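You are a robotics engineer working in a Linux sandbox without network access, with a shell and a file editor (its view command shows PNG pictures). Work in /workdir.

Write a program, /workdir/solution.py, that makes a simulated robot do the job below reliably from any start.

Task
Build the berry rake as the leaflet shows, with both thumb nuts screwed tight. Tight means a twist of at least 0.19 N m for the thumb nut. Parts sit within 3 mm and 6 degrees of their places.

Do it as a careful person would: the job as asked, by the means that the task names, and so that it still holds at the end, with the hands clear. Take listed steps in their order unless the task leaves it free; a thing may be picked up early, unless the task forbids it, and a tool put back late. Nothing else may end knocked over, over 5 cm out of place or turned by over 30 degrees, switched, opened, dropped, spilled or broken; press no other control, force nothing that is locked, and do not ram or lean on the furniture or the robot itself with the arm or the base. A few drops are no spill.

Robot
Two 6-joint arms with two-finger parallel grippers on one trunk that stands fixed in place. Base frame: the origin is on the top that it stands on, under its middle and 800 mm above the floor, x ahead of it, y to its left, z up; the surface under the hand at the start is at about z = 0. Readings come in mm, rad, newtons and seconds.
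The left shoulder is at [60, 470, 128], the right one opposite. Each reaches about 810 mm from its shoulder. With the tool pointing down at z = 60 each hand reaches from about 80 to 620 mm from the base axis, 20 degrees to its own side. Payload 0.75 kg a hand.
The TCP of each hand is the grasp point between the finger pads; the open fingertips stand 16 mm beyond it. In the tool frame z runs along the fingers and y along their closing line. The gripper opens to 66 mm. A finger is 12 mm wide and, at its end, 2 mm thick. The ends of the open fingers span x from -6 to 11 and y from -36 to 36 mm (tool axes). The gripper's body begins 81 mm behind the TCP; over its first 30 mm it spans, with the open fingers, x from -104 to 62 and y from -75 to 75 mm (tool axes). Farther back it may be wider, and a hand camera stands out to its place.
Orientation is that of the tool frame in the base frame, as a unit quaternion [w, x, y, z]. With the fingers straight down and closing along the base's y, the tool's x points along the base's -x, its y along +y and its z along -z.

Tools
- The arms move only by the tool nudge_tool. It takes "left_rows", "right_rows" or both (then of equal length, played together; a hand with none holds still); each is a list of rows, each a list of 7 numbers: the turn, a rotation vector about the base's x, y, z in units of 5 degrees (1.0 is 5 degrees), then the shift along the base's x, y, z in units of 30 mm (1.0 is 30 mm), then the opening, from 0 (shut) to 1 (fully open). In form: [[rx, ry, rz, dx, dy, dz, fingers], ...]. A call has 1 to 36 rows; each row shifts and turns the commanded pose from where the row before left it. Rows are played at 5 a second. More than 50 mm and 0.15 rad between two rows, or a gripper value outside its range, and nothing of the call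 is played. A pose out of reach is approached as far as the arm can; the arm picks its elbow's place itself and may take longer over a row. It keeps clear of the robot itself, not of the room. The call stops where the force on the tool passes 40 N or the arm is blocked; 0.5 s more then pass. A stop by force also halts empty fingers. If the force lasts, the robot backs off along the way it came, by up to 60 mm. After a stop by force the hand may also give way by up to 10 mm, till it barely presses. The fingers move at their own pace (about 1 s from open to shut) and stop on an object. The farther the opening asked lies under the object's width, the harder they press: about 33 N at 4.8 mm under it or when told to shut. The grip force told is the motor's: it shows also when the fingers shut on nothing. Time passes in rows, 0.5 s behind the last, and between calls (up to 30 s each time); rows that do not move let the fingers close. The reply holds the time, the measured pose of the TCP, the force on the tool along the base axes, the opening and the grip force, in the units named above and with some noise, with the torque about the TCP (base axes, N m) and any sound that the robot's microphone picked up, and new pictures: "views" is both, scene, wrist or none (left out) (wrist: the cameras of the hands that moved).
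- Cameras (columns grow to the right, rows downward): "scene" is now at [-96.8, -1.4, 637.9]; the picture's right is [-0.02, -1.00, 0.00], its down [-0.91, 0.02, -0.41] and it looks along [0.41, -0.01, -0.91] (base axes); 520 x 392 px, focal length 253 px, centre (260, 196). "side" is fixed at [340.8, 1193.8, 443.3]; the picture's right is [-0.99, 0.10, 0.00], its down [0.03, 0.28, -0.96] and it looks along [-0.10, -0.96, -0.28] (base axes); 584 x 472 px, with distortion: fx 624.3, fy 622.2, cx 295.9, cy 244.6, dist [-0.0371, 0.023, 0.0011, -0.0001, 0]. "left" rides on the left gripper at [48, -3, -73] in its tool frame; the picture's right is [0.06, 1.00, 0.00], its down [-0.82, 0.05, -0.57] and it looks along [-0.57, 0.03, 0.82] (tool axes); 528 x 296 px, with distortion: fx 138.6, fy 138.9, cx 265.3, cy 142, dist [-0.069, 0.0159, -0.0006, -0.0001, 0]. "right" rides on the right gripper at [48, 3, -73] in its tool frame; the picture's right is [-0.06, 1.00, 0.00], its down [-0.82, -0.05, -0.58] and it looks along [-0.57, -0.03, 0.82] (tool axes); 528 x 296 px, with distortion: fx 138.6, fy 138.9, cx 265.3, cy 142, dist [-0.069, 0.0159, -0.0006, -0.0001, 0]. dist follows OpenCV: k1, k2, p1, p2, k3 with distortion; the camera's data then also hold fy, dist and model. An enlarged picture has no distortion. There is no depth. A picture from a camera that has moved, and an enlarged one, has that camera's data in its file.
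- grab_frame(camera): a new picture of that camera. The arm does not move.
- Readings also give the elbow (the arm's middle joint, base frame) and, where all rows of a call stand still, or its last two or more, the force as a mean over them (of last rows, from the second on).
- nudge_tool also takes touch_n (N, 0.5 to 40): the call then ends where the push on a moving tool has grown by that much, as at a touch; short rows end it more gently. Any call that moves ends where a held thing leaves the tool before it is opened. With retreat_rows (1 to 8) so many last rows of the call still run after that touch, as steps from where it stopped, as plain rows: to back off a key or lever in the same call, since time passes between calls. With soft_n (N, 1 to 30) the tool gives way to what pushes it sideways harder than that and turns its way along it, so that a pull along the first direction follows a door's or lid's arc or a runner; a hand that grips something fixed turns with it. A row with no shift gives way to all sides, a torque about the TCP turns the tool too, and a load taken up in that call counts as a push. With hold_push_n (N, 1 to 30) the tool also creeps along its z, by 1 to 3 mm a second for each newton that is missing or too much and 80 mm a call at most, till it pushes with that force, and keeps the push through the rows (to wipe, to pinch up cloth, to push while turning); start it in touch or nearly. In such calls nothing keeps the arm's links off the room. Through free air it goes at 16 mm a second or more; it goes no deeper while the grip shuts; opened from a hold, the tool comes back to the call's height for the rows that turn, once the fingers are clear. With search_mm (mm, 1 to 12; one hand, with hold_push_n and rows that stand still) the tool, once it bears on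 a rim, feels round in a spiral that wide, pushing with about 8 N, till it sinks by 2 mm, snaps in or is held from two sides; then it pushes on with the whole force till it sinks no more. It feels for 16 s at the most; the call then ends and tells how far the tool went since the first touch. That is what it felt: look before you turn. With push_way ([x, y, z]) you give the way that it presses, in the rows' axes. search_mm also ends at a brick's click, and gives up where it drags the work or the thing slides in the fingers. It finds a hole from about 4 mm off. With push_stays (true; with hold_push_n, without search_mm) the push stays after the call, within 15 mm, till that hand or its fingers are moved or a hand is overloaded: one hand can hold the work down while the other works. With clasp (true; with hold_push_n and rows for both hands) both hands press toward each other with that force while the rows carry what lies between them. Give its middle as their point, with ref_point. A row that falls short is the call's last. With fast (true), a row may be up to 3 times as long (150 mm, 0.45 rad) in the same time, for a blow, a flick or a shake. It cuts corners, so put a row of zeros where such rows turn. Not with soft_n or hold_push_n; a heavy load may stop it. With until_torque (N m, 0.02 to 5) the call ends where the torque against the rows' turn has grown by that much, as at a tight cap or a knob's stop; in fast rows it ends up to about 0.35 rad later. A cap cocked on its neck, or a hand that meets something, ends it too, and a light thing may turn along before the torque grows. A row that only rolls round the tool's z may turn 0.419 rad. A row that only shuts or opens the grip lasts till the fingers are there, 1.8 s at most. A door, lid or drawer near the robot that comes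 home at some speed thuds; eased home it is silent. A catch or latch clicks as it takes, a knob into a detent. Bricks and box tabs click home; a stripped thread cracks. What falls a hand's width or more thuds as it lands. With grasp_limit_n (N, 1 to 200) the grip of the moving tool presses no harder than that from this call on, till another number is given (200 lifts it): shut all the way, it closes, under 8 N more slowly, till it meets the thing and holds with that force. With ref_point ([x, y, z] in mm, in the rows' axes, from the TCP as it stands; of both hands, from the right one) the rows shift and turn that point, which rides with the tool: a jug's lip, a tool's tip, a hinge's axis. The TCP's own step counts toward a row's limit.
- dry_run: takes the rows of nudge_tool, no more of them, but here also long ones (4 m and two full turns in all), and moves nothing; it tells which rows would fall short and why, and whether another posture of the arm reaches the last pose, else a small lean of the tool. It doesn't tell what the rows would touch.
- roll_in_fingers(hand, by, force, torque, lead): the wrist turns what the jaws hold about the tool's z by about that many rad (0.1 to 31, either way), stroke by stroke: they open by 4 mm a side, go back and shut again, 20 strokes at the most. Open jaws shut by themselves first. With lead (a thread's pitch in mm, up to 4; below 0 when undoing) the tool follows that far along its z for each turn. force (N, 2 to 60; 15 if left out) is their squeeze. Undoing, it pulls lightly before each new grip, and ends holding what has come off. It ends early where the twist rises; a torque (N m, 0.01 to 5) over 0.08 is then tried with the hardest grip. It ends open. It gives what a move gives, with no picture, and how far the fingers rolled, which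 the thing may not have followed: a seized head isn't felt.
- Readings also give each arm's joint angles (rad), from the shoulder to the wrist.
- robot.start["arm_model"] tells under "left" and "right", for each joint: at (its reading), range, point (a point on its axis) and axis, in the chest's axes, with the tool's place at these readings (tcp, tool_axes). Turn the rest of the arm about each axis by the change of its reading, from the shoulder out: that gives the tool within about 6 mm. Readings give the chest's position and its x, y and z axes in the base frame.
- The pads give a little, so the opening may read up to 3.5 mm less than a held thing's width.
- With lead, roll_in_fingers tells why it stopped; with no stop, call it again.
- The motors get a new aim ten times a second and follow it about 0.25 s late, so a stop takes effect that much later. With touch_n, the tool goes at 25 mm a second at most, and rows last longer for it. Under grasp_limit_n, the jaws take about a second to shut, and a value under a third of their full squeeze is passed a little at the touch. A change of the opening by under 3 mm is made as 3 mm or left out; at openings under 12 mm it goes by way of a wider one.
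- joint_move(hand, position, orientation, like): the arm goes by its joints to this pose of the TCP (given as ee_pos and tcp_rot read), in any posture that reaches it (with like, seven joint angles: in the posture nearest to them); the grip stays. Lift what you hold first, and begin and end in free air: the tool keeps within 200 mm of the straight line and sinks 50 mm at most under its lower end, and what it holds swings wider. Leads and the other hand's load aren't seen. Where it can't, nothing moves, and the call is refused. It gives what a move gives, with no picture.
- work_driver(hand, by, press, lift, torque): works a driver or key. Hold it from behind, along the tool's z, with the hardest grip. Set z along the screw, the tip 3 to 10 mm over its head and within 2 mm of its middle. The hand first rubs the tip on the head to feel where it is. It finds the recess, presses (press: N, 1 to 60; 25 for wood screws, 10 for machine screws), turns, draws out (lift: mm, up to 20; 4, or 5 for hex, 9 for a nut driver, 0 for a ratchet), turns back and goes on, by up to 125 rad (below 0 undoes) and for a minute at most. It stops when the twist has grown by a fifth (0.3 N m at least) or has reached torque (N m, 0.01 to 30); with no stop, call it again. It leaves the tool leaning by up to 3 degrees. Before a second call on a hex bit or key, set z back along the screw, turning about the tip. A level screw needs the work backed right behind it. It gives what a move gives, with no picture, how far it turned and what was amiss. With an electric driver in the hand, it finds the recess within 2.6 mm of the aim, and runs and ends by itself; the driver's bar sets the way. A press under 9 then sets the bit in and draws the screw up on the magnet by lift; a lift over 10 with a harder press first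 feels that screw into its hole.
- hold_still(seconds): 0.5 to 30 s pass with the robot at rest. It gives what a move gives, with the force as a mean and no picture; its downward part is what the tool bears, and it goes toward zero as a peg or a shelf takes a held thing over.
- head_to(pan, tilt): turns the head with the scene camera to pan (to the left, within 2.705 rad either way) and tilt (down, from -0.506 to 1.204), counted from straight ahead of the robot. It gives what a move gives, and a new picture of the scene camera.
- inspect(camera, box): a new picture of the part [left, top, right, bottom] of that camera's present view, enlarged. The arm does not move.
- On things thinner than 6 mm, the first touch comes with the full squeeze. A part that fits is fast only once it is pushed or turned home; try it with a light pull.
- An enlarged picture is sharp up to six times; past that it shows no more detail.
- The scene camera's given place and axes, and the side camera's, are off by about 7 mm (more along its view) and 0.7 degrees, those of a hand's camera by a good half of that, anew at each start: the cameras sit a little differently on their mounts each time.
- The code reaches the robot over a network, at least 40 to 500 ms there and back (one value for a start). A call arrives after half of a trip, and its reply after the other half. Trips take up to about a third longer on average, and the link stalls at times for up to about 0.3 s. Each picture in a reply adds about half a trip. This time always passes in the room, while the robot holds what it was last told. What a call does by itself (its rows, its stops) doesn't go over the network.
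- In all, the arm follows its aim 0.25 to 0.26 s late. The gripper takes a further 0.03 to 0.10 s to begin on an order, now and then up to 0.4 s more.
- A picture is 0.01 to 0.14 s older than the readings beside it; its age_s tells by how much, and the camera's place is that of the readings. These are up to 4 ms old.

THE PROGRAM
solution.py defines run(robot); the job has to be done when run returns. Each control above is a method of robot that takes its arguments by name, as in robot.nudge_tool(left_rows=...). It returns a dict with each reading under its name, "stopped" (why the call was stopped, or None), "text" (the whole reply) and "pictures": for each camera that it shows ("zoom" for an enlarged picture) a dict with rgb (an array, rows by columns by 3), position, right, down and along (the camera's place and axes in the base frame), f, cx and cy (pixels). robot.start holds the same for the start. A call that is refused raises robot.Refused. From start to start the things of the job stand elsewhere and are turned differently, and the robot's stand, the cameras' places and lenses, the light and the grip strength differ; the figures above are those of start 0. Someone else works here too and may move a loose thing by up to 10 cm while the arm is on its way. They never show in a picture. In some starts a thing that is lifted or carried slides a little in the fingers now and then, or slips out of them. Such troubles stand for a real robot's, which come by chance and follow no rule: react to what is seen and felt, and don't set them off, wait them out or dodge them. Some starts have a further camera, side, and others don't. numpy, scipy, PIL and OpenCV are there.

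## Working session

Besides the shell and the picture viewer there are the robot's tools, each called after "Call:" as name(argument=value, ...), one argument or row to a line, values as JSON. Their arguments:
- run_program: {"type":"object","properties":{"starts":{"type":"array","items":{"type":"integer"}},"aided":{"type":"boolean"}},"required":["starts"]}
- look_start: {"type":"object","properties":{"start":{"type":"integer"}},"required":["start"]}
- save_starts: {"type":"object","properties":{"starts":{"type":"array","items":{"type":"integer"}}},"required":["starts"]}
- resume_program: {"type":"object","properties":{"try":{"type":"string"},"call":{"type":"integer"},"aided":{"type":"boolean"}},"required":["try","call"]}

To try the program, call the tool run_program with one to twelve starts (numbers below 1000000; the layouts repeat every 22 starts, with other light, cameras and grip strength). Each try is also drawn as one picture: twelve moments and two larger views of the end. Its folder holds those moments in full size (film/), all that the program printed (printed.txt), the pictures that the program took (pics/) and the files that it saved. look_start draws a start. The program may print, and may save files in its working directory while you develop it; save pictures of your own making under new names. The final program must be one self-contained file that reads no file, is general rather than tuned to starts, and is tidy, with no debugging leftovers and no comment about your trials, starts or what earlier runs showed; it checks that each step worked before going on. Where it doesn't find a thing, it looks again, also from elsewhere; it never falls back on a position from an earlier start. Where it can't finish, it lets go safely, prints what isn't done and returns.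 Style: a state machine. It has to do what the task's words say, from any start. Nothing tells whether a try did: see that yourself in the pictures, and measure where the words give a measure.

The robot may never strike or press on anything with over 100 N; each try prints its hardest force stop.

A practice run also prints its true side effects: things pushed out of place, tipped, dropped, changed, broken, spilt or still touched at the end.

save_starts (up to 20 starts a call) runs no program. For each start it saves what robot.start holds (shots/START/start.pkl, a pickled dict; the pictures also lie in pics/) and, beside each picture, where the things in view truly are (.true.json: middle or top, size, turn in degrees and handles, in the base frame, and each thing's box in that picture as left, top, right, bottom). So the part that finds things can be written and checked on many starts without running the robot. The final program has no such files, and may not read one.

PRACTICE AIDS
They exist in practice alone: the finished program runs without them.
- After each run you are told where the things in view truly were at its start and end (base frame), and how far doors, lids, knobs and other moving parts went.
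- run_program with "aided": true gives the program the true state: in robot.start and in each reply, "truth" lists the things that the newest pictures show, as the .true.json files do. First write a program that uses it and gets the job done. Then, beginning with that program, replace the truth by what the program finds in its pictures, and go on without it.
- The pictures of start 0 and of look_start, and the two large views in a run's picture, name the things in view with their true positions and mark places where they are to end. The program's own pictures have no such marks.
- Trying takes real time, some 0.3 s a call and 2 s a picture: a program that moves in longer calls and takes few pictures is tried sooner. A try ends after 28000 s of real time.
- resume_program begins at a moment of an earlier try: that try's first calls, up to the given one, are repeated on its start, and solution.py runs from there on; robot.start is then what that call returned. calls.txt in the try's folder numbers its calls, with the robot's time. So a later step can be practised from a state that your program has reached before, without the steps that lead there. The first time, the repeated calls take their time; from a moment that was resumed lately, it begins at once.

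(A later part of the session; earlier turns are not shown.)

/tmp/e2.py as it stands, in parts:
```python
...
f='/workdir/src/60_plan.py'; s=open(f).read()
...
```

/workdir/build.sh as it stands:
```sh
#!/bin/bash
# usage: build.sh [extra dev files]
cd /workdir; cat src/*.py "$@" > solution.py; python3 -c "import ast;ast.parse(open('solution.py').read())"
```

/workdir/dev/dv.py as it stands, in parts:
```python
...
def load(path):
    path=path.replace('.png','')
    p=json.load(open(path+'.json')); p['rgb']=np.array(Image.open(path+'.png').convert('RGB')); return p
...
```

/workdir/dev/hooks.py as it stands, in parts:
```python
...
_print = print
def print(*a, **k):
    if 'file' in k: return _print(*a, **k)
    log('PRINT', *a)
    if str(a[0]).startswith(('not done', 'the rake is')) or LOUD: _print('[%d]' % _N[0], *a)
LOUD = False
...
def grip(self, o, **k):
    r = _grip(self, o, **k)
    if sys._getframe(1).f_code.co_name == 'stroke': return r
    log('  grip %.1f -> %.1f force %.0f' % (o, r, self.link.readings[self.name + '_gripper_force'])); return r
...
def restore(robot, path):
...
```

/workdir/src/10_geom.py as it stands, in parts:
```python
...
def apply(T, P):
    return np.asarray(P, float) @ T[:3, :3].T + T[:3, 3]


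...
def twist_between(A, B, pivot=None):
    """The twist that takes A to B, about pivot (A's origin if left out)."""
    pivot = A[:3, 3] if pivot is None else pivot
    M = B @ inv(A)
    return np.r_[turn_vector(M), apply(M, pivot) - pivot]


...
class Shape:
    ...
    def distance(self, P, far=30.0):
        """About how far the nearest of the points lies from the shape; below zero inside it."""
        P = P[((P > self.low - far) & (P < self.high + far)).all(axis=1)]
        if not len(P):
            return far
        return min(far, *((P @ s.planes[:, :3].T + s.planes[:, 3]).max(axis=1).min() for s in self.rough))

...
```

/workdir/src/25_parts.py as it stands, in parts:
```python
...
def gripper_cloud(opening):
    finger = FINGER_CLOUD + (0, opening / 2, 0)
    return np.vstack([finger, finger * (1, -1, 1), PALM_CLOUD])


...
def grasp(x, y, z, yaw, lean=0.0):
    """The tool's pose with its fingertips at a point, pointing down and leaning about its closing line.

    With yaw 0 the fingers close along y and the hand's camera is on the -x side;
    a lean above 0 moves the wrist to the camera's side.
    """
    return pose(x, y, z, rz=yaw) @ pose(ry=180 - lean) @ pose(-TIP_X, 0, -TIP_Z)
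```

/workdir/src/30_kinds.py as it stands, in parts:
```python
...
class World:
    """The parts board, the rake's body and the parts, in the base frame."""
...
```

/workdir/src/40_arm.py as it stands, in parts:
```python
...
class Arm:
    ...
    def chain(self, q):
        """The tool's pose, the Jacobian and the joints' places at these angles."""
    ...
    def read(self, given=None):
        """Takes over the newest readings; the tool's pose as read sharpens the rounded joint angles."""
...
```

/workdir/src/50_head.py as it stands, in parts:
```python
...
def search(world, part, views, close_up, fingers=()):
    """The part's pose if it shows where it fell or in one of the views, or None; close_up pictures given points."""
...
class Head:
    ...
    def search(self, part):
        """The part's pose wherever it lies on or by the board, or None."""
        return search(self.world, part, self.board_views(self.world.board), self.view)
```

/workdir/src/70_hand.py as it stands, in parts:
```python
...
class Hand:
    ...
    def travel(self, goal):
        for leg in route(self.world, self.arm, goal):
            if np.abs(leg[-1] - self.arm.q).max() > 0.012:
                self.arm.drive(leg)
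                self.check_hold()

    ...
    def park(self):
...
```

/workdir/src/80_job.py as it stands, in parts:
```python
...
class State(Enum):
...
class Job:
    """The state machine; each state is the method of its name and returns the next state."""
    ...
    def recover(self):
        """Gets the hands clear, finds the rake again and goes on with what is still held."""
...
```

```bash
cd /workdir && cat src/40_arm.py; sed -n 150,230p src/50_head.py; ls runs | tail -30
```

```text
# ---------------------------------------------------------------- the arms

class Setback(Exception):
    """A step didn't work; the state machine decides what to try next."""


class Link:
    """The robot with its newest readings."""

    def __init__(self, robot):
        self.robot, self.readings = robot, robot.start

    def call(self, tool, **arguments):
        reply = getattr(self.robot, tool)(**arguments)
        if 'left_ee_pos' in reply:
            self.readings = reply
        return reply

    def enlarge(self, camera, whole, points, most=6.0):
        """An enlarged picture that holds the points; whole is a View with that camera's lens and place."""
        size = np.array([whole.width, whole.height], float)
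        uv = np.clip(whole.project(points), 0, size)
        half = size / 2 * np.clip((np.ptp(uv, axis=0) / size).max(), 1 / most, 1)
        middle = np.clip((uv.min(axis=0) + uv.max(axis=0)) / 2, half, size - half)
        cutout = np.r_[middle - half, middle + half].round(1).tolist()
        return self.call('inspect', camera=camera, box=cutout)['pictures']['zoom']


class Arm:
    """One arm. Its poses are true ones: the readings with a calibration learnt from its camera."""
    FULL_OPENING = 66.0
    LONGEST_REACH = 600.0
    BLOCKED = 9.0               # mm by which the aim runs ahead of a tool that has met something
    LONGEST_LAG = 42.0          # more than sag and pressing ever put between the aim and the tool
    # Calibration: joint zeros, sag of three joints, shift of the foot, twist of the camera's mount.
    DOUBT = np.r_[np.radians([1.0, 1.5, 1.5, 2.5, 2.5, 3.0, 0.3, 0.3, 0.3]), 9, 9, 1.5, np.radians([0.5] * 3), 3, 3, 7]
    SCATTER = np.radians([0.06, 0.07, 0.07, 0.08, 0.08, 0.1])
    # The room round its own foot that the robot keeps the hand out of.
    FOOT = Shape([lathe([(116, -40), (116, 80), (95, 98)], weight=0)])

    def __init__(self, link, name):
        self.link, self.name = link, name
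        start = link.robot.start
        model = start['arm_model'][name]
        chest = frame(np.array(start['chest axes']).T, start['chest position'])
        self.used = [j for j, axis in enumerate(model['axis']) if np.linalg.norm(axis) > 0.5]
        self.axes = unit(np.array(model['axis'])[self.used] @ chest[:3, :3].T)
        self.points = apply(chest, np.array(model['point'])[self.used])
        self.zero = np.array(model['at'])[self.used]
        self.range = np.array(model['range'])[self.used]
        self.end = chest @ frame(Rotation.from_matrix(np.array(model['tool_axes']).T).as_matrix(), model['tcp'])
        self.shoulder = self.points[1]
        self.side = np.sign(self.shoulder[1])
        self.lens = start['pictures'][name]
        self.given_mount = inv(self.end) @ camera_pose(self.lens)
        self.error, self.covariance = np.zeros(len(self.DOUBT)), np.diag(self.DOUBT ** 2)
        self.sightings = []
        self.slack = np.zeros(6)
        self.order = start[name + '_opening']
        self.held, self.in_hand = None, None
        self.read()
        self.aim = self.chain(self.q)[0]
        if self.aim[2, 2] < -0.999:
            # A hand that hangs about straight down has been told exactly that.
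            self.aim = twisted(self.aim, np.r_[np.cross(self.aim[:3, 2], (0, 0, -1)), 0, 0, 0], self.aim[:3, 3])

    # ---- kinematics

    def chain(self, q):
        """The tool's pose, the Jacobian and the joints' places at these angles."""
        T, axes, points = np.eye(4), [], []
        for axis, point, angle in zip(self.axes, self.points, q - self.zero):
            axes.append(T[:3, :3] @ axis)
            points.append(apply(T, point))
            R = turn_matrix(axis * angle)
            T = T @ frame(R, point - R @ point)
        T, axes, points = T @ self.end, np.array(axes), np.array(points)
        return T, np.r_[axes.T, np.cross(axes, T[:3, 3] - points).T], points

    def true_tool(self, q, error=None):
        error = self.error if error is None else error
        J = self.chain(q)[1]
        sag = np.zeros(6)
        sag[[1, 2, 4]] = error[6:9] * J[5, [1, 2, 4]] / (500, 300, 200)
        return shifted(self.chain(q + error[:6] + sag)[0], *error[9:12])

    def mount(self, error=None):
        error = self.error if error is None else error
        return self.given_mount @ twisted(np.eye(4), error[12:], np.zeros(3))

    def solve(self, T, margin=0.0):
        """The joint angles for a true pose of the tool, or None where it is out of reach."""
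        wrist = apply(T, (0, 0, -200)) - self.error[9:12] - self.shoulder
        if not 150 < np.linalg.norm(wrist) < self.LONGEST_REACH - margin or np.hypot(*wrist[:2]) < 70:
            return None
        q = np.array([np.arctan2(-self.side * wrist[1], wrist[0]), 0.1, 1.6, 0.0, 1.3, 0.0])
        q[5] = wrap(q[5] + turn_vector(T @ inv(self.chain(q)[0])) @ self.chain(q)[1][:3, 5], 2 * np.pi)
        for _ in range(30):
            miss = twist_between(self.true_tool(q), T)
            if np.abs(miss[:3]).max() < 2e-4 and np.abs(miss[3:]).max() < 0.03:
                q[5] = wrap(q[5], 2 * np.pi)
                within = (q > self.range[:, 0] + 0.06).all() and (q < self.range[:, 1] - 0.06).all()
                return q if within and q[4] > 0.25 else None
            step = np.linalg.lstsq(self.chain(q)[1], miss, rcond=None)[0]
            q = q + step * min(1.0, 0.4 / np.abs(step).max())
        return None

    def foot_room(self, q, opening):
        """How far the gripper keeps from the arm's own foot, as the robot reckons it."""
        return self.FOOT.distance(apply(self.chain(q)[0], gripper_cloud(opening)) - self.shoulder * (1, 1, 0))

    # ---- readings and pictures

    def read(self, given=None):
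        """Takes over the newest readings; the tool's pose as read sharpens the rounded joint angles."""
        readings = self.link.readings
        weight = 1 / np.array([3e-4] * 3 + [0.1] * 3)
        if given is None:
            w, x, y, z = readings[self.name + '_tcp_rot']
            given = frame(Rotation.from_quat([x, y, z, w]).as_matrix(), readings[self.name + '_ee_pos'])
            weight[:3] /= 2.5
        q = np.array(readings[self.name + '_joint angles'])[self.used]
        T, J, _ = self.chain(q)
        A = np.r_[J * weight[:, None], np.eye(6) / 5e-4]
        self.q = q + np.linalg.lstsq(A, np.r_[twist_between(T, given) * weight, np.zeros(6)], rcond=None)[0]
        self.tool = self.true_tool(self.q)
        self.opening = readings[self.name + '_opening']
        self.force = np.array(readings[self.name + '_wrist_force'])

    def view(self, points=None, most=6.0):
        """A picture of these points, or else of all that lies ahead of the fingers."""
        if points is None:
            points = apply(self.tool @ self.mount(), [(x, y, 100) for x in (-95, 95) for y in (-85, 15)])
        picture = self.link.enlarge(self.name, View(self.lens, self.tool @ self.mount()), points, most)
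        self.read(camera_pose(picture) @ inv(self.given_mount))
        return View(picture, self.tool @ self.mount())

    def finger_masks(self):
        return gripper_shapes(self.tool, self.opening)[:2]

    def cloud(self, T, opening=None):
        """Points all over the gripper and what it holds, with the tool at T."""
        points = gripper_cloud(max(self.opening, self.order) if opening is None else opening)
        if self.held is not None:
            points = np.vstack([points, apply(self.in_hand, self.held.shape.cloud)])
        return apply(T, points)

    # ---- calibration

    def _camera(self, q, error):
        """The camera's pose at these joint angles; with none, its pose in the tool frame."""
        return self.mount(error) if q is None else self.true_tool(q, error) @ self.mount(error)

    def _camera_slopes(self, q, pivot):
        here = self._camera(q, self.error)
        return np.array([twist_between(here, self._camera(q, self.error + step), pivot) / step.sum()
                         for step in np.diag(self.DOUBT * 1e-3)]).T

    def doubt(self):
        """The covariance of the camera's pose now, about the TCP."""
        G = self._camera_slopes(self.q, self.tool[:3, 3])
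        return G @ self.covariance @ G.T + np.diag(spread(0.25, 0.25, 0.6, 0.6) ** 2)

    def learn(self, q, camera, pivot, evidence):
        """Adds a measured pose of the camera and fits the calibration to all such poses anew."""
        noise = np.linalg.inv(evidence + np.diag(spread(20, 20, 50, 50) ** -2))
        noise += np.diag(spread(0.12, 0.12, 0.3, 0.3) ** 2)
        self.sightings.append([q, camera, pivot, np.linalg.inv(noise), None])
        for again in range(2):
            H, b = np.diag(self.DOUBT ** -2), -self.error / self.DOUBT ** 2
            for sighting in self.sightings:
                q, camera, pivot, weight, G = sighting
                if G is None or len(self.sightings) < 5:
                    G = sighting[4] = self._camera_slopes(q, pivot)
                miss = twist_between(self._camera(q, self.error), camera, pivot)
                if again:
                    weight = weight / (1 + miss @ weight @ miss / 25)
                H, b = H + G.T @ weight @ G, b + G.T @ weight @ miss
            self.covariance = np.linalg.inv(H)
            self.error = self.error + self.covariance @ b
        self.tool = self.true_tool(self.q)

    def sight_fingers(self):
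        """Measures where the camera sits against the open fingertips."""
        tips = [(x, y, z) for x, z in ((14, 24), (-8, -8)) for y in (-50, 50)]
        view = self.view(apply(self.tool, tips))
        view.place = self.mount()
        fingers = [(shape, pose(y=k * self.opening / 2)) for k, shape in FINGERS.items()]
        pivot = np.array([0, 0, TIP_Z])
        G = self._camera_slopes(None, pivot)
        fit = Fitter([view], fingers, np.eye(4), G @ self.covariance @ G.T, pivot=pivot).search(30)
        if fit.good(0.45, 30):
            self.learn(None, inv(fit.T) @ view.place, pivot, fit.evidence)
        return fit.good(0.45, 30)

    # ---- moving

    def _play(self):
        """Half the band within which friction holds each joint against its motor."""
        reach = abs(self.chain(self.q)[1][5, 1])
        return np.radians([0.28, 0.08 + 0.0012 * reach, 0.33, 0.1, 0.16, 0.26])

    def send(self, poses, rest=1, widest=0.145, **options):
        """Plays the steps between these poses, as the motors count them; returns the last reply."""
        fingers = float(np.clip(self.order / self.FULL_OPENING, 0, 1))
        rows = []
        for step in map(twist_between, poses, poses[1:]):
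            count = int(max(np.linalg.norm(step[:3]) / widest, np.linalg.norm(step[3:]) / 48)) + 1
            rows += [step / count] * count
        rows += [np.zeros(6)] * rest
        for row in rows:
            self.aim = twisted(self.aim, row, self.aim[:3, 3])
        rows = [np.r_[np.degrees(row[:3]) / 5, row[3:] / 30, fingers].round(5).tolist() for row in rows]
        for first in range(0, len(rows), 36):
            reply = self.link.call('nudge_tool', **{self.name + '_rows': rows[first:first + 36]}, **options)
            cut_short = reply['stopped'] or 'out of reach' in reply['text']
            if cut_short:
                break
        self.read()
        reached = self.chain(self.q)[0]
        lag = np.linalg.norm((self.aim - reached)[:3, 3])
        astray = lag > self.LONGEST_LAG or angle_between(self.aim, reached) > 0.3
        if cut_short or astray:
            self.aim, self.slack = reached, np.zeros(6)
        if reply['stopped'] and not options:
            raise Setback('the %s arm was stopped: %s' % (self.name, reply['stopped']))
        if not reply['stopped'] and (astray or "the robot's body" in reply['text']):
            raise Setback('the %s arm has not followed' % self.name)
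        return reply

    def bias(self):
        """How far each joint's aim leads it beyond what friction takes up: its sag, and any push on the tool."""
        T, J, _ = self.chain(self.q)
        return np.linalg.lstsq(J, twist_between(T, self.aim), rcond=None)[0] - self.slack * self._play()

    def relax(self, bias):
        """Takes back the push that has built up since the bias was this; friction keeps the arm where it is."""
        self.slack = np.zeros(6)
        self.send([self.aim, self.chain(self.q + bias)[0]])

    def drive(self, path, chosen=None, eagerness=0.8, **options):
        """Follows a list of joint angles; each joint's aim leads it by what friction holds back."""
        before, play = self.q, self._play()
        start = command = before + self.slack * play
        poses, last, slack = [self.chain(start)[0]], before, self.slack
        for q in path:
            moving = np.abs(q - last) > np.radians(0.05) if chosen is None else chosen
            going = np.sign(q - last)
            lead = np.where(going * slack > eagerness, slack, eagerness * going)
            slack = np.where(moving, lead, slack if chosen is None else 0.6 * slack)
            command, last = q + slack * play, q
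            poses.append(self.chain(command)[0])
        reply = self.send(poses, **options)
        went = self.q - before
        self.slack = np.clip((command - self.q) / play, -1, 1)
        self.slack = np.where((np.abs(went) > np.radians(0.12)) & (went * slack > 0), np.sign(went), self.slack)
        if reply['stopped']:
            self.slack = np.zeros(6)
        return reply

    def line(self, A, B, pace=25.0):
        """Joint angles that take the TCP straight from A to B, or None."""
        qa = self.q if A is None else self.solve(A)
        A = self.tool if A is None else A
        qb = self.solve(B)
        if qa is None or qb is None:
            return None
        count = int(np.ceil(max(np.linalg.norm(B[:3, 3] - A[:3, 3]) / pace, np.abs(qb - qa).max() * 200 / pace,
                                angle_between(A, B) * 220 / pace, 0.5)))
        path = []
        for share in np.arange(1, count) / count:
            q = qa + share * (qb - qa)
            aim = frame(self.true_tool(q)[:3, :3], A[:3, 3] + share * (B[:3, 3] - A[:3, 3]))
            for _ in range(4):
                step = np.linalg.lstsq(self.chain(q)[1], twist_between(self.true_tool(q), aim), rcond=None)[0]
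                q = q + step * min(1.0, 0.3 / max(np.abs(step).max(), 1e-9))
            path.append(q)
        return path + [qb]

    def move(self, goal, pace=20.0, **options):
        path = None if goal is None else self.line(None, goal, pace)
        if path is None:
            raise Setback('out of reach')
        return self.drive(path, **options)

    def misses(self, points, within):
        """The matrix that turns a twist of the tool into the points' moves, in units of their tolerance."""
        levers = apply(self.tool, points) - self.tool[:3, 3]
        return np.vstack([np.c_[np.cross(lever, np.eye(3)), np.eye(3)] / np.array(within)[:, None] for lever in levers])

    def trim(self, goal, points, within):
        """One small step toward the goal, by those joints whose scatter is worth it; False where none is."""
        A = np.vstack([self.misses(points, within) / np.sqrt(len(points)), 50 * np.eye(3, 6)])
        miss, AJ = A @ twist_between(self.tool, goal), A @ self.chain(self.q)[1]
        scatter = (np.linalg.norm(AJ, axis=0) * self.SCATTER) ** 2
        best = (miss @ miss, np.zeros(6, bool), np.zeros(6))
        for code in range(1, 64):
            chosen, step = (code >> np.arange(6)) & 1 > 0, np.zeros(6)
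            step[chosen] = np.linalg.lstsq(AJ[:, chosen], miss, rcond=None)[0]
            cost = ((AJ @ step - miss) ** 2).sum() + 0.5 * scatter[chosen].sum()
            if cost < best[0]:
                best = (cost, chosen, step)
        if best[1].any():
            self.drive([self.q + best[2]], best[1], 0.7)
        return bool(best[1].any())

    def settle(self, goal, within, points=((TIP_X, 0, TIP_Z),), tries=12):
        """Brings points of the tool frame within so many mm of their places along x, y and z, against friction."""
        miss = twist_between(self.tool, goal)
        if np.linalg.norm(miss[3:]) > 6 or np.linalg.norm(miss[:3]) > 0.05:
            self.move(goal, 10.0)
        free = self.bias()
        for attempt in range(tries):
            miss = twist_between(self.tool, goal)
            leeway = 1 + max(0, attempt - 5) / 10
            if max(np.abs(self.misses(points, within) @ miss).max(), 50 * np.linalg.norm(miss[:3])) < leeway:
                return True
            if not self.trim(goal, points, within):
                break
            if np.linalg.norm(self.chain(self.q)[1][3:] @ (self.bias() - free)) > self.BLOCKED:
                self.relax(free)
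                break
        return False

    def roll(self, angle, pace, **options):
        """Turns the wrist alone, by so many degrees a row; returns why it was stopped, if it was."""
        self.slack[5] = np.sign(angle)
        return self.send([self.aim, self.aim @ pose(rz=angle)], 0, np.radians(pace), **options)['stopped']

    def roll_freely(self, angle):
        """Turns the empty hand; a wobble of its axis tells that the aim is reckoned askew, which is put right."""
        aim, before = self.aim, self.chain(self.q)[0]
        self.roll(angle, 20.0)
        if abs(angle) > 40:
            x, y, _ = (self.chain(self.q)[0] - before)[:3, 2] @ aim[:3, :3]
            skew = 0.5 * complex(x, y) / (np.exp(1j * np.radians(angle)) - 1)
            self.aim = self.aim @ frame(turn_matrix((-skew.imag, skew.real, 0)), np.zeros(3))

    def grip(self, opening, **options):
        """Sets the fingers and waits for them; returns the opening reached."""
        self.order = float(np.clip(opening, 0, self.FULL_OPENING))
        self.send([], rest=2, **options)
        return self.opening
        spots += [('red', apply(HANDLE_HOME, along * (40, 0, 0) + (0, 0, 50))),
                  ('blue', apply(HANDLE_HOME, along * (0, 55, 0))),
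                  ('blue', apply(GATE_HOME, along * (0, 45, 0))),
                  ('wood', apply(TOP_HOME, along * (0, 60, 0) + (0, 0, 10))),
                  ('wood', apply(BODY_HOME, along * (0, 45, 0) + (0, 0, 10)))]
        maps = {m: cv2.GaussianBlur(np.float32(self.whole.likeness(m)), (0, 0), 2.0) for m in ('red', 'blue', 'wood')}
        places = np.array([(x, y, 0.0) for y in range(-450, 450, 6) for x in range(150, 480, 6)])
        best = (-1, None)
        for yaw in range(-30, 31, 5):
            score = 0
            for material, points in spots:
                uv = self.whole.project(places[:, None] + apply(pose(rz=yaw), points))
                score = score + np.sqrt(cv2.remap(maps[material], np.float32(uv), None, cv2.INTER_LINEAR).mean(axis=1))
            best = max(best, (score.max(), pose(*places[score.argmax()], rz=yaw)), key=lambda b: b[0])
        return best[1]

    def find_board(self):
        for gaze in self.GAZES:
            self.turn(*gaze)
            guess = self.guess_board()
            self.world.lay_out(guess)
            group = [(shape, inv(guess) @ T) for shape, T in self.world.standing()]
            views = self.board_views(guess)
            fit = Fitter([self.whole], group, guess, spread(1, 3, 10, 8)).search(100)
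            fit = Fitter(views, group, fit.T, spread(1, 1, 4, 10)).search(100)
            if fit.good(0.42, 300):
                upright = twisted(fit.T, np.r_[np.cross(fit.T[:3, 2], (0, 0, 1)), 0, 0, 0], self.whole.eye)
                along = self.whole.place[:3, 2]
                board = levelled(shifted(upright, *(-along * upright[2, 3] / along[2])), 0)
                self.correction = inv(self.whole.place) @ board @ inv(fit.T) @ self.whole.place
                self.whole.place = self.whole.place @ self.correction
                self.world.lay_out(board)
                return
        raise Setback('the parts board is not to be seen')

    def find_rake(self):
        """Looks for the rake where it stood, and then all around."""
        world = self.world
        guess, loose = levelled(world.body, BOARD_TOP), [(p.shape, p.T) for p in world.parts.values() if p.loose()]

        def near(T):
            view = self.view(apply(T, [(x, y, z) for x in (-135, 70) for y in (-90, 90) for z in (0, 100)]))
            return Fitter([view], world.rake(), T, spread(0.3, 3, 6, 0.7), loose).search()

        fit = near(guess)
        if not fit.good(0.48, 100):
            view = self.view(apply(guess, [(x, y, 0) for x in (-230, 160) for y in (-190, 190)]))
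            wide = Fitter([view], world.rake(), guess, spread(0.3, 15, 50, 0.5), loose).search(300, 12)
            fit = max(fit, near(wide.T), key=lambda f: f.match)
        if not fit.good(0.35, 100):
            raise Setback('the rake is not to be seen')
        world.move_body(levelled(fit.T, BOARD_TOP))

    def gate_offset(self):
        """How far the gate in the rake has slid along its axle, to the left."""
        world, gate = self.world, self.world.parts['gate']
        view = self.view(apply(world.body, list(product((-70, 40), (-85, 85), (10, 70)))))
        rest = Fitter([view], world.rake(gate), world.body, spread(0.5, 1.5, 3, 1), [(GATE, gate.T)]).search(30)
        T, hiding = rest.T @ gate.seat, [(shape, rest.T @ seat) for shape, seat in world.rake(gate)]
        sigma = np.r_[np.radians([0.3, 3, 0.4]), 0.6, 4, 0.4]
        fit = Fitter([view], GATE, T, sigma, hiding, axes=T).search(30)
        if not (rest.good(0.35, 100) and fit.good()):
            raise Setback('the gate does not show in the rake')
        return (inv(rest.T) @ fit.T)[1, 3]

    def confirm(self, part, T, sigma):
        """The part's pose, if it shows about at T."""
        view = self.view(apply(T, part.shape.middle + 1.3 * (part.shape.corners - part.shape.middle)))
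        others = self.world.standing(part)
        fit = Fitter([view], part.shape, T, sigma, others, apply(T, part.shape.middle)).search(30, 3)
        return fit.T if borne_out(view, part, fit) else None

    def search(self, part):
        """The part's pose wherever it lies on or by the board, or None."""
        return search(self.world, part, self.board_views(self.world.board), self.view)
043_start119
043_start120
043_start121
043_start122
043_start123
043_start124
043_start125
043_start126
043_start127
043_start128
043_start136
044_start129
044_start130
044_start131
044_start133
044_start134
044_start135
044_start137
044_start138
044_start139
044_start140
044_start141
045_start130
045_start139
046_start119
047_start119
048_start114
049_start114
050_start119
051_start114
```

```bash
cd /workdir && cat runs/044_start130/printed.txt; ls runs/044_start130 | head; head -5 runs/044_start130/calls.txt | cut -c1-300; wc -l runs/044_start130/calls.txt; grep -n "body" runs/044_start130/calls.txt | cut -c1-300 | head -20; ls runs/045_start130 | grep state
```

```text
the comb sits 0.9 mm and 0.6 degrees off its place
the near side sits 0.4 mm and 0.4 degrees off its place
the far side sits 0.6 mm and 0.2 degrees off its place
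the gate sits 0.7 mm and 0.3 degrees off its place
the top sits 0.5 mm and 0.5 degrees off its place
the handle sits 0.6 mm and 0.5 degrees off its place
pick: the first nut is not where it was
pick: no clear way
pick: the right arm has not followed
pick: the right arm has not followed
pick: the right arm has not followed
pick: the right arm has not followed
pick: the right arm has not followed
the second nut sits 0.9 mm and 0.2 degrees off its place
the right nut is tight, 0.4 mm over its place
pick: the right arm has not followed
pick: the right arm has not followed
pick: the right arm has not followed
pick: the right arm has not followed
pick: the right arm has not followed
pick: the right arm has not followed
pick: the right arm has not followed
pick: the right arm has not followed
pick: the left arm has not followed
pick: the right arm has not followed
the first nut sits 1.4 mm and 0.2 degrees off its place
the left nut is tight, 0.6 mm over its place
the rake is built and both nuts are tight
calls.txt
film
film.png
pics
printed.txt
solution.py
1 1.2 s nudge_tool
2 3.8 s nudge_tool
3 5.5 s nudge_tool
4 8.5 s nudge_tool
5 9.7 s head_to
1544 runs/044_start130/calls.txt
state_106.pkl
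state_108.pkl
state_114.pkl
state_125.pkl
state_154.pkl
state_156.pkl
state_161.pkl
state_170.pkl
state_218.pkl
state_220.pkl
state_222.pkl
state_232.pkl
state_253.pkl
state_255.pkl
state_257.pkl
state_268.pkl
state_295.pkl
state_297.pkl
state_300.pkl
state_310.pkl
state_352.pkl
state_354.pkl
state_358.pkl
state_371.pkl
state_398.pkl
state_400.pkl
state_60.pkl
state_63.pkl
state_636.pkl
state_639.pkl
state_648.pkl
state_662.pkl
state_665.pkl
state_677.pkl
state_703.pkl
state_705.pkl
state_79.pkl
state_934.pkl
state_954.pkl
```

```bash
cd /workdir && grep -h "PRINT BODY" runs/*/log.txt | cut -c1-600 | head; cat dev/off.py; ls dev tools
```

```text
import glob,os,pickle,time
for f in sorted(glob.glob('/workdir/src/*.py')): exec(open(f).read())
os.makedirs('/tmp/off',exist_ok=True); os.chdir('/tmp/off')
exec(open('/workdir/dev/hooks.py').read())
print=_print
def offline(path):
    class R: start=pickle.load(open(path,'rb'))['start']; Refused=Exception
    job,st=restore(R,path)
    for k,h in job.hands.items(): h.arm.q=pickle.load(open(path,'rb'))['hands'][k].get('q',h.arm.solve(h.rest)); h.arm.tool=h.arm.true_tool(h.arm.q)
    return job
import json
exec(open('/workdir/dev/dv.py').read().split('\n',3)[3])
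def zooms(run):
    d=glob.glob('/workdir/runs/'+run)[0]
    calls=[l.split() for l in open(d+'/calls.txt')]
    ins=[int(c[0]) for c in calls if c[3]=='inspect']
    zs=sorted(glob.glob(d+'/pics/*_zoom.png'),key=lambda f:int(f.split('/')[-1].split('_')[0]))
    return dict(zip(ins,zs))
def handview(arm,path):
    p=load(path); T=camera_pose(p)@inv(arm.given_mount)
    q=arm.solve(T); q=arm.q if q is None else q
    for _ in range(10):
        C,J,_=arm.chain(q); q=q+np.linalg.lstsq(J,twist_between(C,T),rcond=None)[0]
    arm.q=q; arm.tool=arm.true_tool(q)
    return View(p,arm.tool@arm.mount())
dev:
ax.py
ax2.py
ba.py
dr.py
dr2.py
drop.py
dv.py
e1.py
e2.py
e3.py
e4.py
e5.py
flip1.py
flip2.py
flip3.py
gd.py
hooks.py
lag.py
lib0.py
models_param.py
off.py
pl.py
resc.py
resc2.py
rt.py
rt2.py
rt3.py
rt4.py
self1.py
self2.py
self3.py
sp.py
sp2.py
t_ident.py
t_plan.py
x.py
x1.py
x2.py
x3.py
x4.py
x5.py
x6.py

tools:
ed.py
gate.py
gs.sh
lg.sh
matches.py
mont.py
mt.py
nt.py
nuts.py
rd.py
slides.py
sm.sh
unused.py
yw.py
```

```bash
cd /workdir && cat > /tmp/a.py <<'E'
import glob,json
d='/workdir/runs/044_start130'
calls=[l.split() for l in open(d+'/calls.txt')]
ins=[(int(c[0]),c[1]) for c in calls if len(c)>3 and c[3]=='inspect']
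zs=sorted(glob.glob(d+'/pics/*_zoom.json'),key=lambda f:int(f.split('/')[-1].split('_')[0]))
print(len(ins),len(zs))
for (n,t),z in zip(ins,zs):
    j=json.load(open(z)); p=j.get('position') or j['camera']['position']
    if n>330 and p[2]>550: print(n,t,z.split('/')[-1][:3],end=' | ')
E
python3 /tmp/a.py
```

```text
442 442
353 418.3 392 | 354 418.6 393 | 359 432.1 398 | 360 432.5 399 | 361 432.8 400 | 362 433.1 401 | 363 433.2 402 | 364 433.4 403 | 365 434.1 404 | 372 456.7 412 | 373 457.2 413 | 374 457.4 414 | 384 491.1 425 | 385 491.6 426 | 386 492.0 427 | 446 595.7 490 | 447 596.2 491 | 448 596.5 492 | 459 625.3 504 | 460 625.7 505 | 461 626.0 506 | 521 737.0 569 | 522 737.5 570 | 523 737.7 571 | 533 773.2 582 | 534 773.6 583 | 535 773.9 584 | 607 890.8 658 | 608 891.1 659 | 926 1303.5 984 | 936 1331.7 995 | 937 1332.1 996 | 947 1362.3 100 | 948 1362.8 100 | 958 1394.1 101 | 959 1394.5 101 | 1018 1486.1 107 | 1019 1486.6 108 | 1029 1520.5 109 | 1030 1520.9 109 | 1088 1614.6 115 | 1089 1615.0 115 | 1099 1653.2 116 | 1100 1653.6 116 | 1155 1750.4 121 | 1156 1750.8 122 | 1166 1785.0 123 | 1167 1785.5 123 | 1225 1898.0 129 | 1226 1898.4 129 | 1254 1954.2 132 | 
```

```bash
cd /workdir && python3 - <<'E'
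import pickle
for n in (636,639,648):
    d=pickle.load(open('runs/045_start130/state_%d.pkl'%n,'rb')); print(n,d['state'],d['number'],{k:(v[0] is not None and v[0][:3,3].round(0),v[1] is not None,v[2]) for k,v in d['parts'].items() if 'nut' in k})
E
cat > dev/x4.py <<'E'


def run(robot):
    global LOUD; LOUD = True
    job, state = restore(robot, '/workdir/runs/045_start130/state_636.pkl')
    job.transfer = None
    Job.PATIENCE = 5
    job.run(State.RECOVER)
E
./build.sh dev/hooks.py dev/x4.py
```

```text
636 locate 7 {'first nut': (array([ 344., -201.,   95.]), True, True), 'second nut': (array([223., 124.,  13.]), False, False)}
639 pick 7 {'first nut': (array([ 344., -201.,   95.]), True, True), 'second nut': (array([223., 124.,  13.]), False, False)}
648 set_down 7 {'first nut': (array([ 344., -201.,   95.]), True, True), 'second nut': (False, False, False)}
```

Call:
resume_program(
  try="044_start130",
  call=925,
)

```text
start 130: the program ran to its end; ended at 1545 s after 140 calls; force stops 0; side effects: none; picture: runs/052_start130/film.png
truly, at the start (base frame, mm): steel comb middle [263.0, -5.0, 20.0], turned -90.0 degrees; red side middle [383.0, 85.0, 41.0], turned -90.0 degrees; red side middle [328.0, 85.0, 41.0], turned -90.0 degrees; blue gate middle [223.0, -305.0, 30.0], turned -90.0 degrees; top board middle [363.0, -327.0, 28.0], turned -90.0 degrees; rake handle middle [346.0, -455.0, 42.0], turned 0.0 degrees; thumb nut middle [138.0, 60.0, 8.0], turned 107.0 degrees; thumb nut middle [220.0, 127.0, 21.0], turned 93.0 degrees; rake body middle [330.0, -155.0, 62.0], turned -90.0 degrees; rake parts board middle [298.0, -155.0, 15.0], turned -90.0 degrees; pouch top middle [519.0, 243.0, 127.0]; berry rake leaflet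 middle [525.0, -255.0, 133.0], turned -90.0 degrees; mycorrhizae pouch middle [459.0, 278.0, 54.0], turned -121.0 degrees; worm castings sack middle [643.0, 129.0, 106.0], turned -125.0 degrees; sack top middle [704.0, 105.0, 332.0]; small spray bottle middle [270.0, -585.0, 112.0], turned 110.0 degrees
truly, at the end (base frame, mm): steel comb middle [248.0, -147.0, 30.0], turned -91.0 degrees; red side middle [296.0, -83.0, 51.0], turned -2.0 degrees; red side middle [292.0, -214.0, 51.0], turned -2.0 degrees; blue gate middle [305.0, -150.0, 60.0], turned -92.0 degrees; top board middle [326.0, -149.0, 84.0], turned -92.0 degrees; rake handle middle [342.0, -150.0, 118.0], turned -92.0 degrees; thumb nut middle [73.0, 19.0, 8.0], turned 107.0 degrees; thumb nut middle [340.0, -200.0, 102.0], turned -107.0 degrees; small spray bottle middle [270.0, -585.0, 112.0], turned 110.0 degrees; ball of twine middle [322.0, 441.0, 35.0], turned -86.0 degrees; potting scoop middle [224.0, 548.0, 21.0], turned -86.0 degrees; plant label middle [328.0, 535.0, 1.0], turned -90.0 degrees; measuring jug middle [475.0, 540.0, 73.0], turned 0.0 degrees; mycorrhizae pouch middle [459.0, 278.0, 54.0], turned -121.0 degrees; pouch top middle [519.0, 243.0, 127.0]; berry rake leaflet middle [525.0, -255.0, 133.0], turned -90.0 degrees
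[644] pick: the right arm has not followed
[645] recover: no clear way
[646] recover: no clear way
[704] pick: the right arm has not followed
[715] pick: the right arm has not followed
[772] pick: the right arm has not followed
[776] not done: left nut
```

```bash
cd /workdir && grep -E "==|BODY|PRINT|identify|grip" runs/052_start130/log.txt | cut -c1-620 | head -70
```

```text
[636 1304] == RECOVER 
[637 1305]   grip 42.2 -> 42.2 force 0
[638 1305] == CHOOSE 
[638 1305] == LOCATE 
[643 1305]   identify f003_identify.jpg second nut match 0.79 n 79 [75.8  17.99  8.05] yaw -1 tilt 1
[643 1305] == PLAN 
[643 1305] == PICK second nut right cost 5.6 lean 0 yaw 149 ->[ 344.18 -104.01   95.  ] tilt 1
[644 1314] PRINT pick: the right arm has not followed
[644 1314] == RECOVER 
[645 1316] PRINT recover: no clear way
[645 1316] == RECOVER 
[646 1320] PRINT recover: no clear way
[646 1320] == RECOVER 
[652 1334] == CHOOSE 
[652 1334] == LOCATE 
[653 1334] == SCOUT 
[698 1395] == PLAN 
[698 1395] == PICK second nut right cost 6.5 lean 0 yaw -121 ->[ 344.01 -104.05   95.  ] tilt 1
[704 1412] PRINT OOR row 3 (row 3: the arm would meet the robot's body; short by 8.0 mm and 0.017 rad)
[704 1412] PRINT BODY right hand out of reach, approached as far as the arm can: row 3 (row 3: the arm would meet the robot's body; short by 8.0 mm and 0.017 rad) [71.5, 20.4, 48.9] [0.006, 0.869, 0.494, 0.012] [1.559, 0.555, 0.0, 1.367, -0.03, 1.22, -2.608]
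[704 1412] PRINT pick: the right arm has not followed
[704 1412] == RECOVER 
[709 1426] == CHOOSE 
[709 1426] == LOCATE 
[710 1426] == PLAN 
[710 1426] == PICK second nut right cost 9.5 lean 0 yaw -119 ->[ 344.07 -104.09   95.  ] tilt 0
[715 1444] PRINT OOR row 1 (row 1: the arm would meet the robot's body; short by 4.0 mm and 0.0 rad)
[715 1444] PRINT BODY right hand out of reach, approached as far as the arm can: row 1 (row 1: the arm would meet the robot's body; short by 4.0 mm and 0.0 rad) [71.8, 18.4, 62.4] [0.002, 0.868, 0.497, 0.012] [1.555, 0.527, 0.0, 1.368, -0.024, 1.237, -2.618]
[715 1444] PRINT pick: the right arm has not followed
[715 1444] == RECOVER 
[720 1458] == CHOOSE 
[720 1458] == LOCATE 
[721 1458] == SCOUT 
[766 1519] == PLAN 
[766 1519] == PICK second nut right cost 6.6 lean 0 yaw -29 ->[ 344.08 -104.1    95.  ] tilt 0
[772 1533] PRINT OOR row 2 (row 2: the arm would meet the robot's body; short by 4.0 mm and 0.0 rad)
[772 1533] PRINT BODY right hand out of reach, approached as far as the arm can: row 2 (row 2: the arm would meet the robot's body; short by 4.0 mm and 0.0 rad) [71.7, 19.8, 53.9] [0.006, 0.259, 0.966, 0.009] [1.553, 0.538, 0.0, 1.379, -0.016, 1.21, 2.082]
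[772 1533] PRINT pick: the right arm has not followed
[772 1533] == GIVE_UP 
[776 1545] PRINT not done: left nut
```

```bash
cd /workdir && cat dev/dr2.py; grep -n "def gripper_cloud" -B25 -A14 src/25_parts.py; grep -n "def grasp" -A8 src/*.py; grep -n "foot_room" src/*.py
```

```text
exec(open('/workdir/dev/off.py').read())
run=sys.argv[1]; d='/workdir/runs/'+run
job=offline(sorted(glob.glob(d+'/state_*.pkl'))[0]); f=open(d+'/drives.pkl','rb'); D=[]
while True:
    try: D.append(pickle.load(f))
    except EOFError: break
ns=[tuple(map(int,a.split('-'))) for a in sys.argv[2:]]
for x in D:
    if any(a<=x['n']<=b for a,b in ns):
        a=job.hands[x['arm']].arm; T=a.chain(x['q1'])[0]
        print(x['n'],x['who'],x['rows'],'q',x['q1'],'want',x['want'],'at',T[:3,3].round(0),'aim-',tw(twist_between(T,x['aim1'])).round(0))
109-    return Shape([Solid(wedge), Solid(root, weight=0)])
110-
111-
112-def _lattice(xs, ys, zs, step=13.0):
113-    axes = [np.linspace(a, b, int(np.ceil(abs(b - a) / step)) + 1) for a, b in (xs, ys, zs)]
114-    return np.stack(np.meshgrid(*axes), axis=-1).reshape(-1, 3)
115-
116-
117-def _finger_slice(back):
118-    """Points across a finger, that far behind its tip."""
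119-    half = min(5 + 0.345 * back, 28)
120-    return _lattice((TIP_X - half, TIP_X + half), (0.1 * back, min(1 + 0.47 * back, 26)), (TIP_Z - back,) * 2, 6.0)
121-
122-
123-TIP_X, TIP_Z = 2.5, 16.0
124-FINGERS = {k: _finger(k) for k in (1, -1)}
125-FINGER_MASKS = {k: _finger(k, 0.7) for k in (1, -1)}
126-FINGER_CLOUD = np.vstack([_finger_slice(back) for back in (0, 3, 7, 12, 18, 24, 30, 37, 45, 55, 65, 78, 90)])
127-# The rail, the camera, the housing behind and the wrist, each with the step of its lattice.
128-PALM_BOXES = ((((-20, 25), (-75, 75), (-81, -108)), 16), (((30, 62), (-12, 12), (-62, -100)), 13),
129-              (((-112, -56), (-24, 24), (-92, -140)), 25), (((-30, 30), (-30, 30), (-120, -220)), 35))
130-PALM = Shape([box(*spans, weight=0) for spans, _ in PALM_BOXES])
131-PALM_CLOUD = np.vstack([_lattice(*spans, step) for spans, step in PALM_BOXES])
132-
133-
134:def gripper_cloud(opening):
135-    finger = FINGER_CLOUD + (0, opening / 2, 0)
136-    return np.vstack([finger, finger * (1, -1, 1), PALM_CLOUD])
137-
138-
139-def gripper_shapes(tool, opening):
140-    """The two fingers and the palm, each with its pose."""
141-    return [(shape, tool @ pose(y=k * opening / 2)) for k, shape in FINGER_MASKS.items()] + [(PALM, tool)]
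142-
143-
144-def grasp(x, y, z, yaw, lean=0.0):
145-    """The tool's pose with its fingertips at a point, pointing down and leaning about its closing line.
146-
147-    With yaw 0 the fingers close along y and the hand's camera is on the -x side;
148-    a lean above 0 moves the wrist to the camera's side.
src/25_parts.py:144:def grasp(x, y, z, yaw, lean=0.0):
src/25_parts.py-145-    """The tool's pose with its fingertips at a point, pointing down and leaning about its closing line.
src/25_parts.py-146-
src/25_parts.py-147-    With yaw 0 the fingers close along y and the hand's camera is on the -x side;
src/25_parts.py-148-    a lean above 0 moves the wrist to the camera's side.
src/25_parts.py-149-    """
src/25_parts.py-150-    return pose(x, y, z, rz=yaw) @ pose(ry=180 - lean) @ pose(-TIP_X, 0, -TIP_Z)
src/40_arm.py:110:    def foot_room(self, q, opening):
src/60_plan.py:21:    by_foot = arm.foot_room(q, max(arm.opening, arm.order))
src/60_plan.py:70:    by_foot = arm.foot_room(q, pinch.width + 14)
```

```bash
cd /workdir && cat > dev/x5.py <<'E'


import re
def run(robot):
    global LOUD; LOUD = True
    job, state = restore(robot, '/workdir/runs/045_start130/state_636.pkl')
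    job.transfer = None
    job.recover()
    out = []
    for name in ('right', 'left'):
        arm = job.hands[name].arm
        arm.grip(40)
        job.hands[name].travel(grasp(190, 60 * arm.side, 200, 0))
        for az in ((15, -50) if name == 'right' else (20,)):
            for z in (3, 20, 40, 70, 150):
                for yaw in (180, 90, -90):
                    poses = [grasp(r * np.cos(np.radians(az)), r * np.sin(np.radians(az)), z, az + yaw) for r in np.arange(160, 30, -4.0)]
                    rows = [twist_between(a, b) for a, b in zip([arm.aim] + poses, poses)]
                    rows = [np.r_[np.degrees(row[:3]) / 5, row[3:] / 30, 40 / 66].round(5).tolist() for row in rows]
                    try:
                        t = robot.dry_run(**{name + '_rows': rows})['text']
                    except robot.Refused as e:
                        t = 'refused ' + str(e)
                    out.append((name, az, z, yaw, poses, t))
        job.hands[name].park()
    pickle.dump(out, open('dry.pkl', 'wb'))
    _print(out[0][-1][:1500])
E
./build.sh dev/hooks.py dev/x5.py
```

```text
(no output)
```

Call:
resume_program(
  try="044_start130",
  call=925,
)

```text
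start 130: the program crashed; ended at 1306 s after 3 calls; force stops 0; side effects: none; picture: runs/053_start130/film.png
truly, at the start (base frame, mm): steel comb middle [263.0, -5.0, 20.0], turned -90.0 degrees; red side middle [383.0, 85.0, 41.0], turned -90.0 degrees; red side middle [328.0, 85.0, 41.0], turned -90.0 degrees; blue gate middle [223.0, -305.0, 30.0], turned -90.0 degrees; top board middle [363.0, -327.0, 28.0], turned -90.0 degrees; rake handle middle [346.0, -455.0, 42.0], turned 0.0 degrees; thumb nut middle [138.0, 60.0, 8.0], turned 107.0 degrees; thumb nut middle [220.0, 127.0, 21.0], turned 93.0 degrees; rake body middle [330.0, -155.0, 62.0], turned -90.0 degrees; rake parts board middle [298.0, -155.0, 15.0], turned -90.0 degrees; pouch top middle [519.0, 243.0, 127.0]; berry rake leaflet middle [525.0, -255.0, 133.0], turned -90.0 degrees; mycorrhizae pouch middle [459.0, 278.0, 54.0], turned -121.0 degrees; worm castings sack middle [643.0, 129.0, 106.0], turned -125.0 degrees; sack top middle [704.0, 105.0, 332.0]; small spray bottle middle [270.0, -585.0, 112.0], turned 110.0 degrees
truly, at the end (base frame, mm): steel comb middle [248.0, -147.0, 30.0], turned -91.0 degrees; red side middle [296.0, -83.0, 51.0], turned -2.0 degrees; red side middle [292.0, -214.0, 51.0], turned -2.0 degrees; blue gate middle [305.0, -150.0, 60.0], turned -92.0 degrees; top board middle [326.0, -149.0, 84.0], turned -92.0 degrees; rake handle middle [342.0, -150.0, 118.0], turned -92.0 degrees; thumb nut middle [73.0, 19.0, 8.0], turned 107.0 degrees; thumb nut middle [340.0, -200.0, 102.0], turned -107.0 degrees; small spray bottle trigger middle [280.0, -614.0, 180.0], turned to -0.0 degrees (shut 0.0, open 20.0); small spray bottle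 middle [270.0, -585.0, 112.0], turned 110.0 degrees; ball of twine middle [322.0, 441.0, 35.0], turned -86.0 degrees; potting scoop middle [224.0, 548.0, 21.0], turned -86.0 degrees; plant label middle [328.0, 535.0, 1.0], turned -90.0 degrees; measuring jug middle [475.0, 540.0, 73.0], turned 0.0 degrees; mycorrhizae pouch middle [459.0, 278.0, 54.0], turned -121.0 degrees; pouch top middle [519.0, 243.0, 127.0]
truly, parts that move: small spray bottle trigger turns from 0 (shut) to 20 (open) degrees: -0 at the start, -0 to -0 on the way, -0 at the end
Traceback (most recent call last):
  File "solution.py", line 2854, in run
    arm.grip(40)
    ~~~~~~~~^^^^
  File "solution.py", line 2736, in grip
    r = _grip(self, o, **k)
  File "solution.py", line 1214, in grip
    self.send([], rest=2, **options)
    ~~~~~~~~~^^^^^^^^^^^^^^^^^^^^^^^
  File "solution.py", line 1100, in send
    raise Setback('the %s arm has not followed' % self.name)
<run_path>.Setback: the right arm has not followed
```

```bash
cd /workdir && python3 - <<'E'
s=open('dev/x5.py').read()
s=s.replace("    job.recover()\n","    for h in job.hands.values(): h.arm.aim = h.arm.chain(h.arm.q)[0]\n    job.recover()\n")
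open('dev/x5.py','w').write(s)
E
./build.sh dev/hooks.py dev/x5.py
```

```text
(no output)
```

Call:
resume_program(
  try="044_start130",
  call=925,
)

```text
start 130: the program ran to its end; ended at 1326 s after 53 calls; force stops 0; side effects: none; picture: runs/054_start130/film.png
truly, at the start (base frame, mm): steel comb middle [263.0, -5.0, 20.0], turned -90.0 degrees; red side middle [383.0, 85.0, 41.0], turned -90.0 degrees; red side middle [328.0, 85.0, 41.0], turned -90.0 degrees; blue gate middle [223.0, -305.0, 30.0], turned -90.0 degrees; top board middle [363.0, -327.0, 28.0], turned -90.0 degrees; rake handle middle [346.0, -455.0, 42.0], turned 0.0 degrees; thumb nut middle [138.0, 60.0, 8.0], turned 107.0 degrees; thumb nut middle [220.0, 127.0, 21.0], turned 93.0 degrees; rake body middle [330.0, -155.0, 62.0], turned -90.0 degrees; rake parts board middle [298.0, -155.0, 15.0], turned -90.0 degrees; pouch top middle [519.0, 243.0, 127.0]; berry rake leaflet middle [525.0, -255.0, 133.0], turned -90.0 degrees; mycorrhizae pouch middle [459.0, 278.0, 54.0], turned -121.0 degrees; worm castings sack middle [643.0, 129.0, 106.0], turned -125.0 degrees; sack top middle [704.0, 105.0, 332.0]; small spray bottle middle [270.0, -585.0, 112.0], turned 110.0 degrees
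truly, at the end (base frame, mm): steel comb middle [248.0, -147.0, 30.0], turned -91.0 degrees; red side middle [296.0, -83.0, 51.0], turned -2.0 degrees; red side middle [292.0, -214.0, 51.0], turned -2.0 degrees; blue gate middle [305.0, -150.0, 60.0], turned -92.0 degrees; top board middle [326.0, -149.0, 84.0], turned -92.0 degrees; rake handle middle [342.0, -150.0, 118.0], turned -92.0 degrees; thumb nut middle [73.0, 19.0, 8.0], turned 107.0 degrees; thumb nut middle [340.0, -200.0, 102.0], turned -107.0 degrees; small spray bottle trigger middle [280.0, -614.0, 180.0], turned to -0.0 degrees (shut 0.0, open 20.0); small spray bottle middle [270.0, -585.0, 112.0], turned 110.0 degrees; ball of twine middle [322.0, 441.0, 35.0], turned -86.0 degrees; potting scoop middle [224.0, 548.0, 21.0], turned -86.0 degrees; plant label middle [328.0, 535.0, 1.0], turned -90.0 degrees; measuring jug middle [475.0, 540.0, 73.0], turned 0.0 degrees; mycorrhizae pouch middle [459.0, 278.0, 54.0], turned -121.0 degrees; pouch top middle [519.0, 243.0, 127.0]
truly, parts that move: small spray bottle trigger turns from 0 (shut) to 20 (open) degrees: -0 at the start, -0 to -0 on the way, -0 at the end
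right hand would fall short: row 1, 2, 3, 4, 5, 6, 7, 8, 9, 10, 11, 12, 13, 14, 15, 16, 17, 18, 19, 20, 21, 22, 23, 24, 25, 26, 27, 28, 29, 30, 31, 32, 33 (row 1: joint 6 at its end (1 is at the shoulder); short by 89.0 mm and 1.169 rad; no clear posture reaches the last pose from here)
```

```bash
cd /workdir && cat > /tmp/a.py <<'E'
exec(open('/workdir/dev/off.py').read())
import re
for name,az,z,yaw,poses,t in pickle.load(open('/workdir/runs/054_start130/dry.pkl','rb')):
    m=re.search(r'\(row (\d+): ([^;]*); short by ([\d.]+)',t)
    if not m: print(name,az,z,yaw,t[:100]); continue
    n=int(m[1]); T=poses[n-1]
    if 'body' not in m[2]: print(name,az,z,yaw,n,m[2][:30]); continue
    c=apply(T,gripper_cloud(40)); d=[World.MAST.distance(p[None]) for p in c]; i=np.argmin(d)
    print(name,az,z,yaw,'row',n,'r',160-4*(n-1),m[3],'model gap %.1f'%d[i],c[i].round(0))
E
python3 /tmp/a.py
```

```text
right 15 3 180 1 joint 6 at its end (1 is at th
right 15 3 90 row 16 r 100 4.0 model gap 1.3 [ 26.  -1. 100.]
right 15 3 -90 row 16 r 100 4.0 model gap 1.3 [ 26.  -1. 100.]
right 15 20 180 1 joint 6 at its end (1 is at th
right 15 20 90 row 20 r 84 5.0 model gap -12.1 [  7.  10. 117.]
right 15 20 -90 row 20 r 84 6.0 model gap -12.1 [  7.  10. 117.]
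right 15 40 180 1 joint 6 at its end (1 is at th
right 15 40 90 row 21 r 80 3.0 model gap -14.8 [  3.   9. 137.]
right 15 40 -90 row 21 r 80 4.0 model gap -14.8 [  3.   9. 137.]
right 15 70 180 1 joint 6 at its end (1 is at th
right 15 70 90 row 24 r 68 6.0 model gap -23.4 [ -9.   5. 167.]
right 15 70 -90 row 24 r 68 6.0 model gap -23.4 [ -9.   5. 167.]
right 15 150 180 1 joint 6 at its end (1 is at th
right 15 150 90 row 30 r 44 5.0 model gap -26.7 [-17.   3. 247.]
right 15 150 -90 row 30 r 44 6.0 model gap -26.7 [-17.   3. 247.]
right -50 3 180 row 11 r 120 3.0 model gap -17.5 [  4.  -4. 111.]
right -50 3 90 row 17 r 96 7.0 model gap -4.6 [  8. -21. 100.]
right -50 3 -90 1 joint 6 at its end (1 is at th
right -50 20 180 row 12 r 116 4.0 model gap -19.9 [  1.  -1. 128.]
right -50 20 90 row 20 r 84 6.0 model gap -15.6 [  0. -12. 117.]
right -50 20 -90 1 joint 6 at its end (1 is at th
right -50 40 180 row 14 r 108 7.0 model gap -21.9 [ -4.   5. 148.]
right -50 40 90 row 21 r 80 6.0 model gap -18.9 [ -3.  -9. 137.]
right -50 40 -90 1 joint 6 at its end (1 is at th
right -50 70 180 row 16 r 100 5.0 model gap -18.1 [ -9.  11. 178.]
right -50 70 90 row 22 r 76 3.0 model gap -21.3 [ -5.  -6. 167.]
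right -50 70 -90 1 joint 6 at its end (1 is at th
right -50 150 180 every row is in reach
right -50 150 90 row 32 r 36 5.0 model gap -28.9 [-15.   1. 215.]
right -50 150 -90 1 joint 6 at its end (1 is at th
left 20 3 180 row 12 r 116 6.0 model gap -20.9 [  1.   1. 111.]
left 20 3 90 1 joint 6 at its end (1 is at th
left 20 3 -90 row 17 r 96 7.0 model gap -2.5 [ 22.   0. 100.]
left 20 20 180 row 13 r 112 4.0 model gap -23.1 [ -2.  -1. 128.]
left 20 20 90 1 joint 6 at its end (1 is at th
left 20 20 -90 row 20 r 84 5.0 model gap -12.7 [  6.  10. 117.]
left 20 40 180 row 15 r 104 6.0 model gap -26.0 [-10.  -4. 148.]
left 20 40 90 1 joint 6 at its end (1 is at th
left 20 40 -90 row 21 r 80 3.0 model gap -15.4 [  2.   9. 137.]
left 20 70 180 row 17 r 96 5.0 model gap -23.1 [-17.  -6. 226.]
left 20 70 90 1 joint 6 at its end (1 is at th
left 20 70 -90 row 24 r 68 6.0 model gap -24.3 [ -9.   5. 167.]
left 20 150 180 row 24 r 68 7.0 model gap -19.6 [ -9.  -3. 258.]
left 20 150 90 1 joint 6 at its end (1 is at th
left 20 150 -90 row 30 r 44 5.0 model gap -28.0 [-18.   2. 247.]
```

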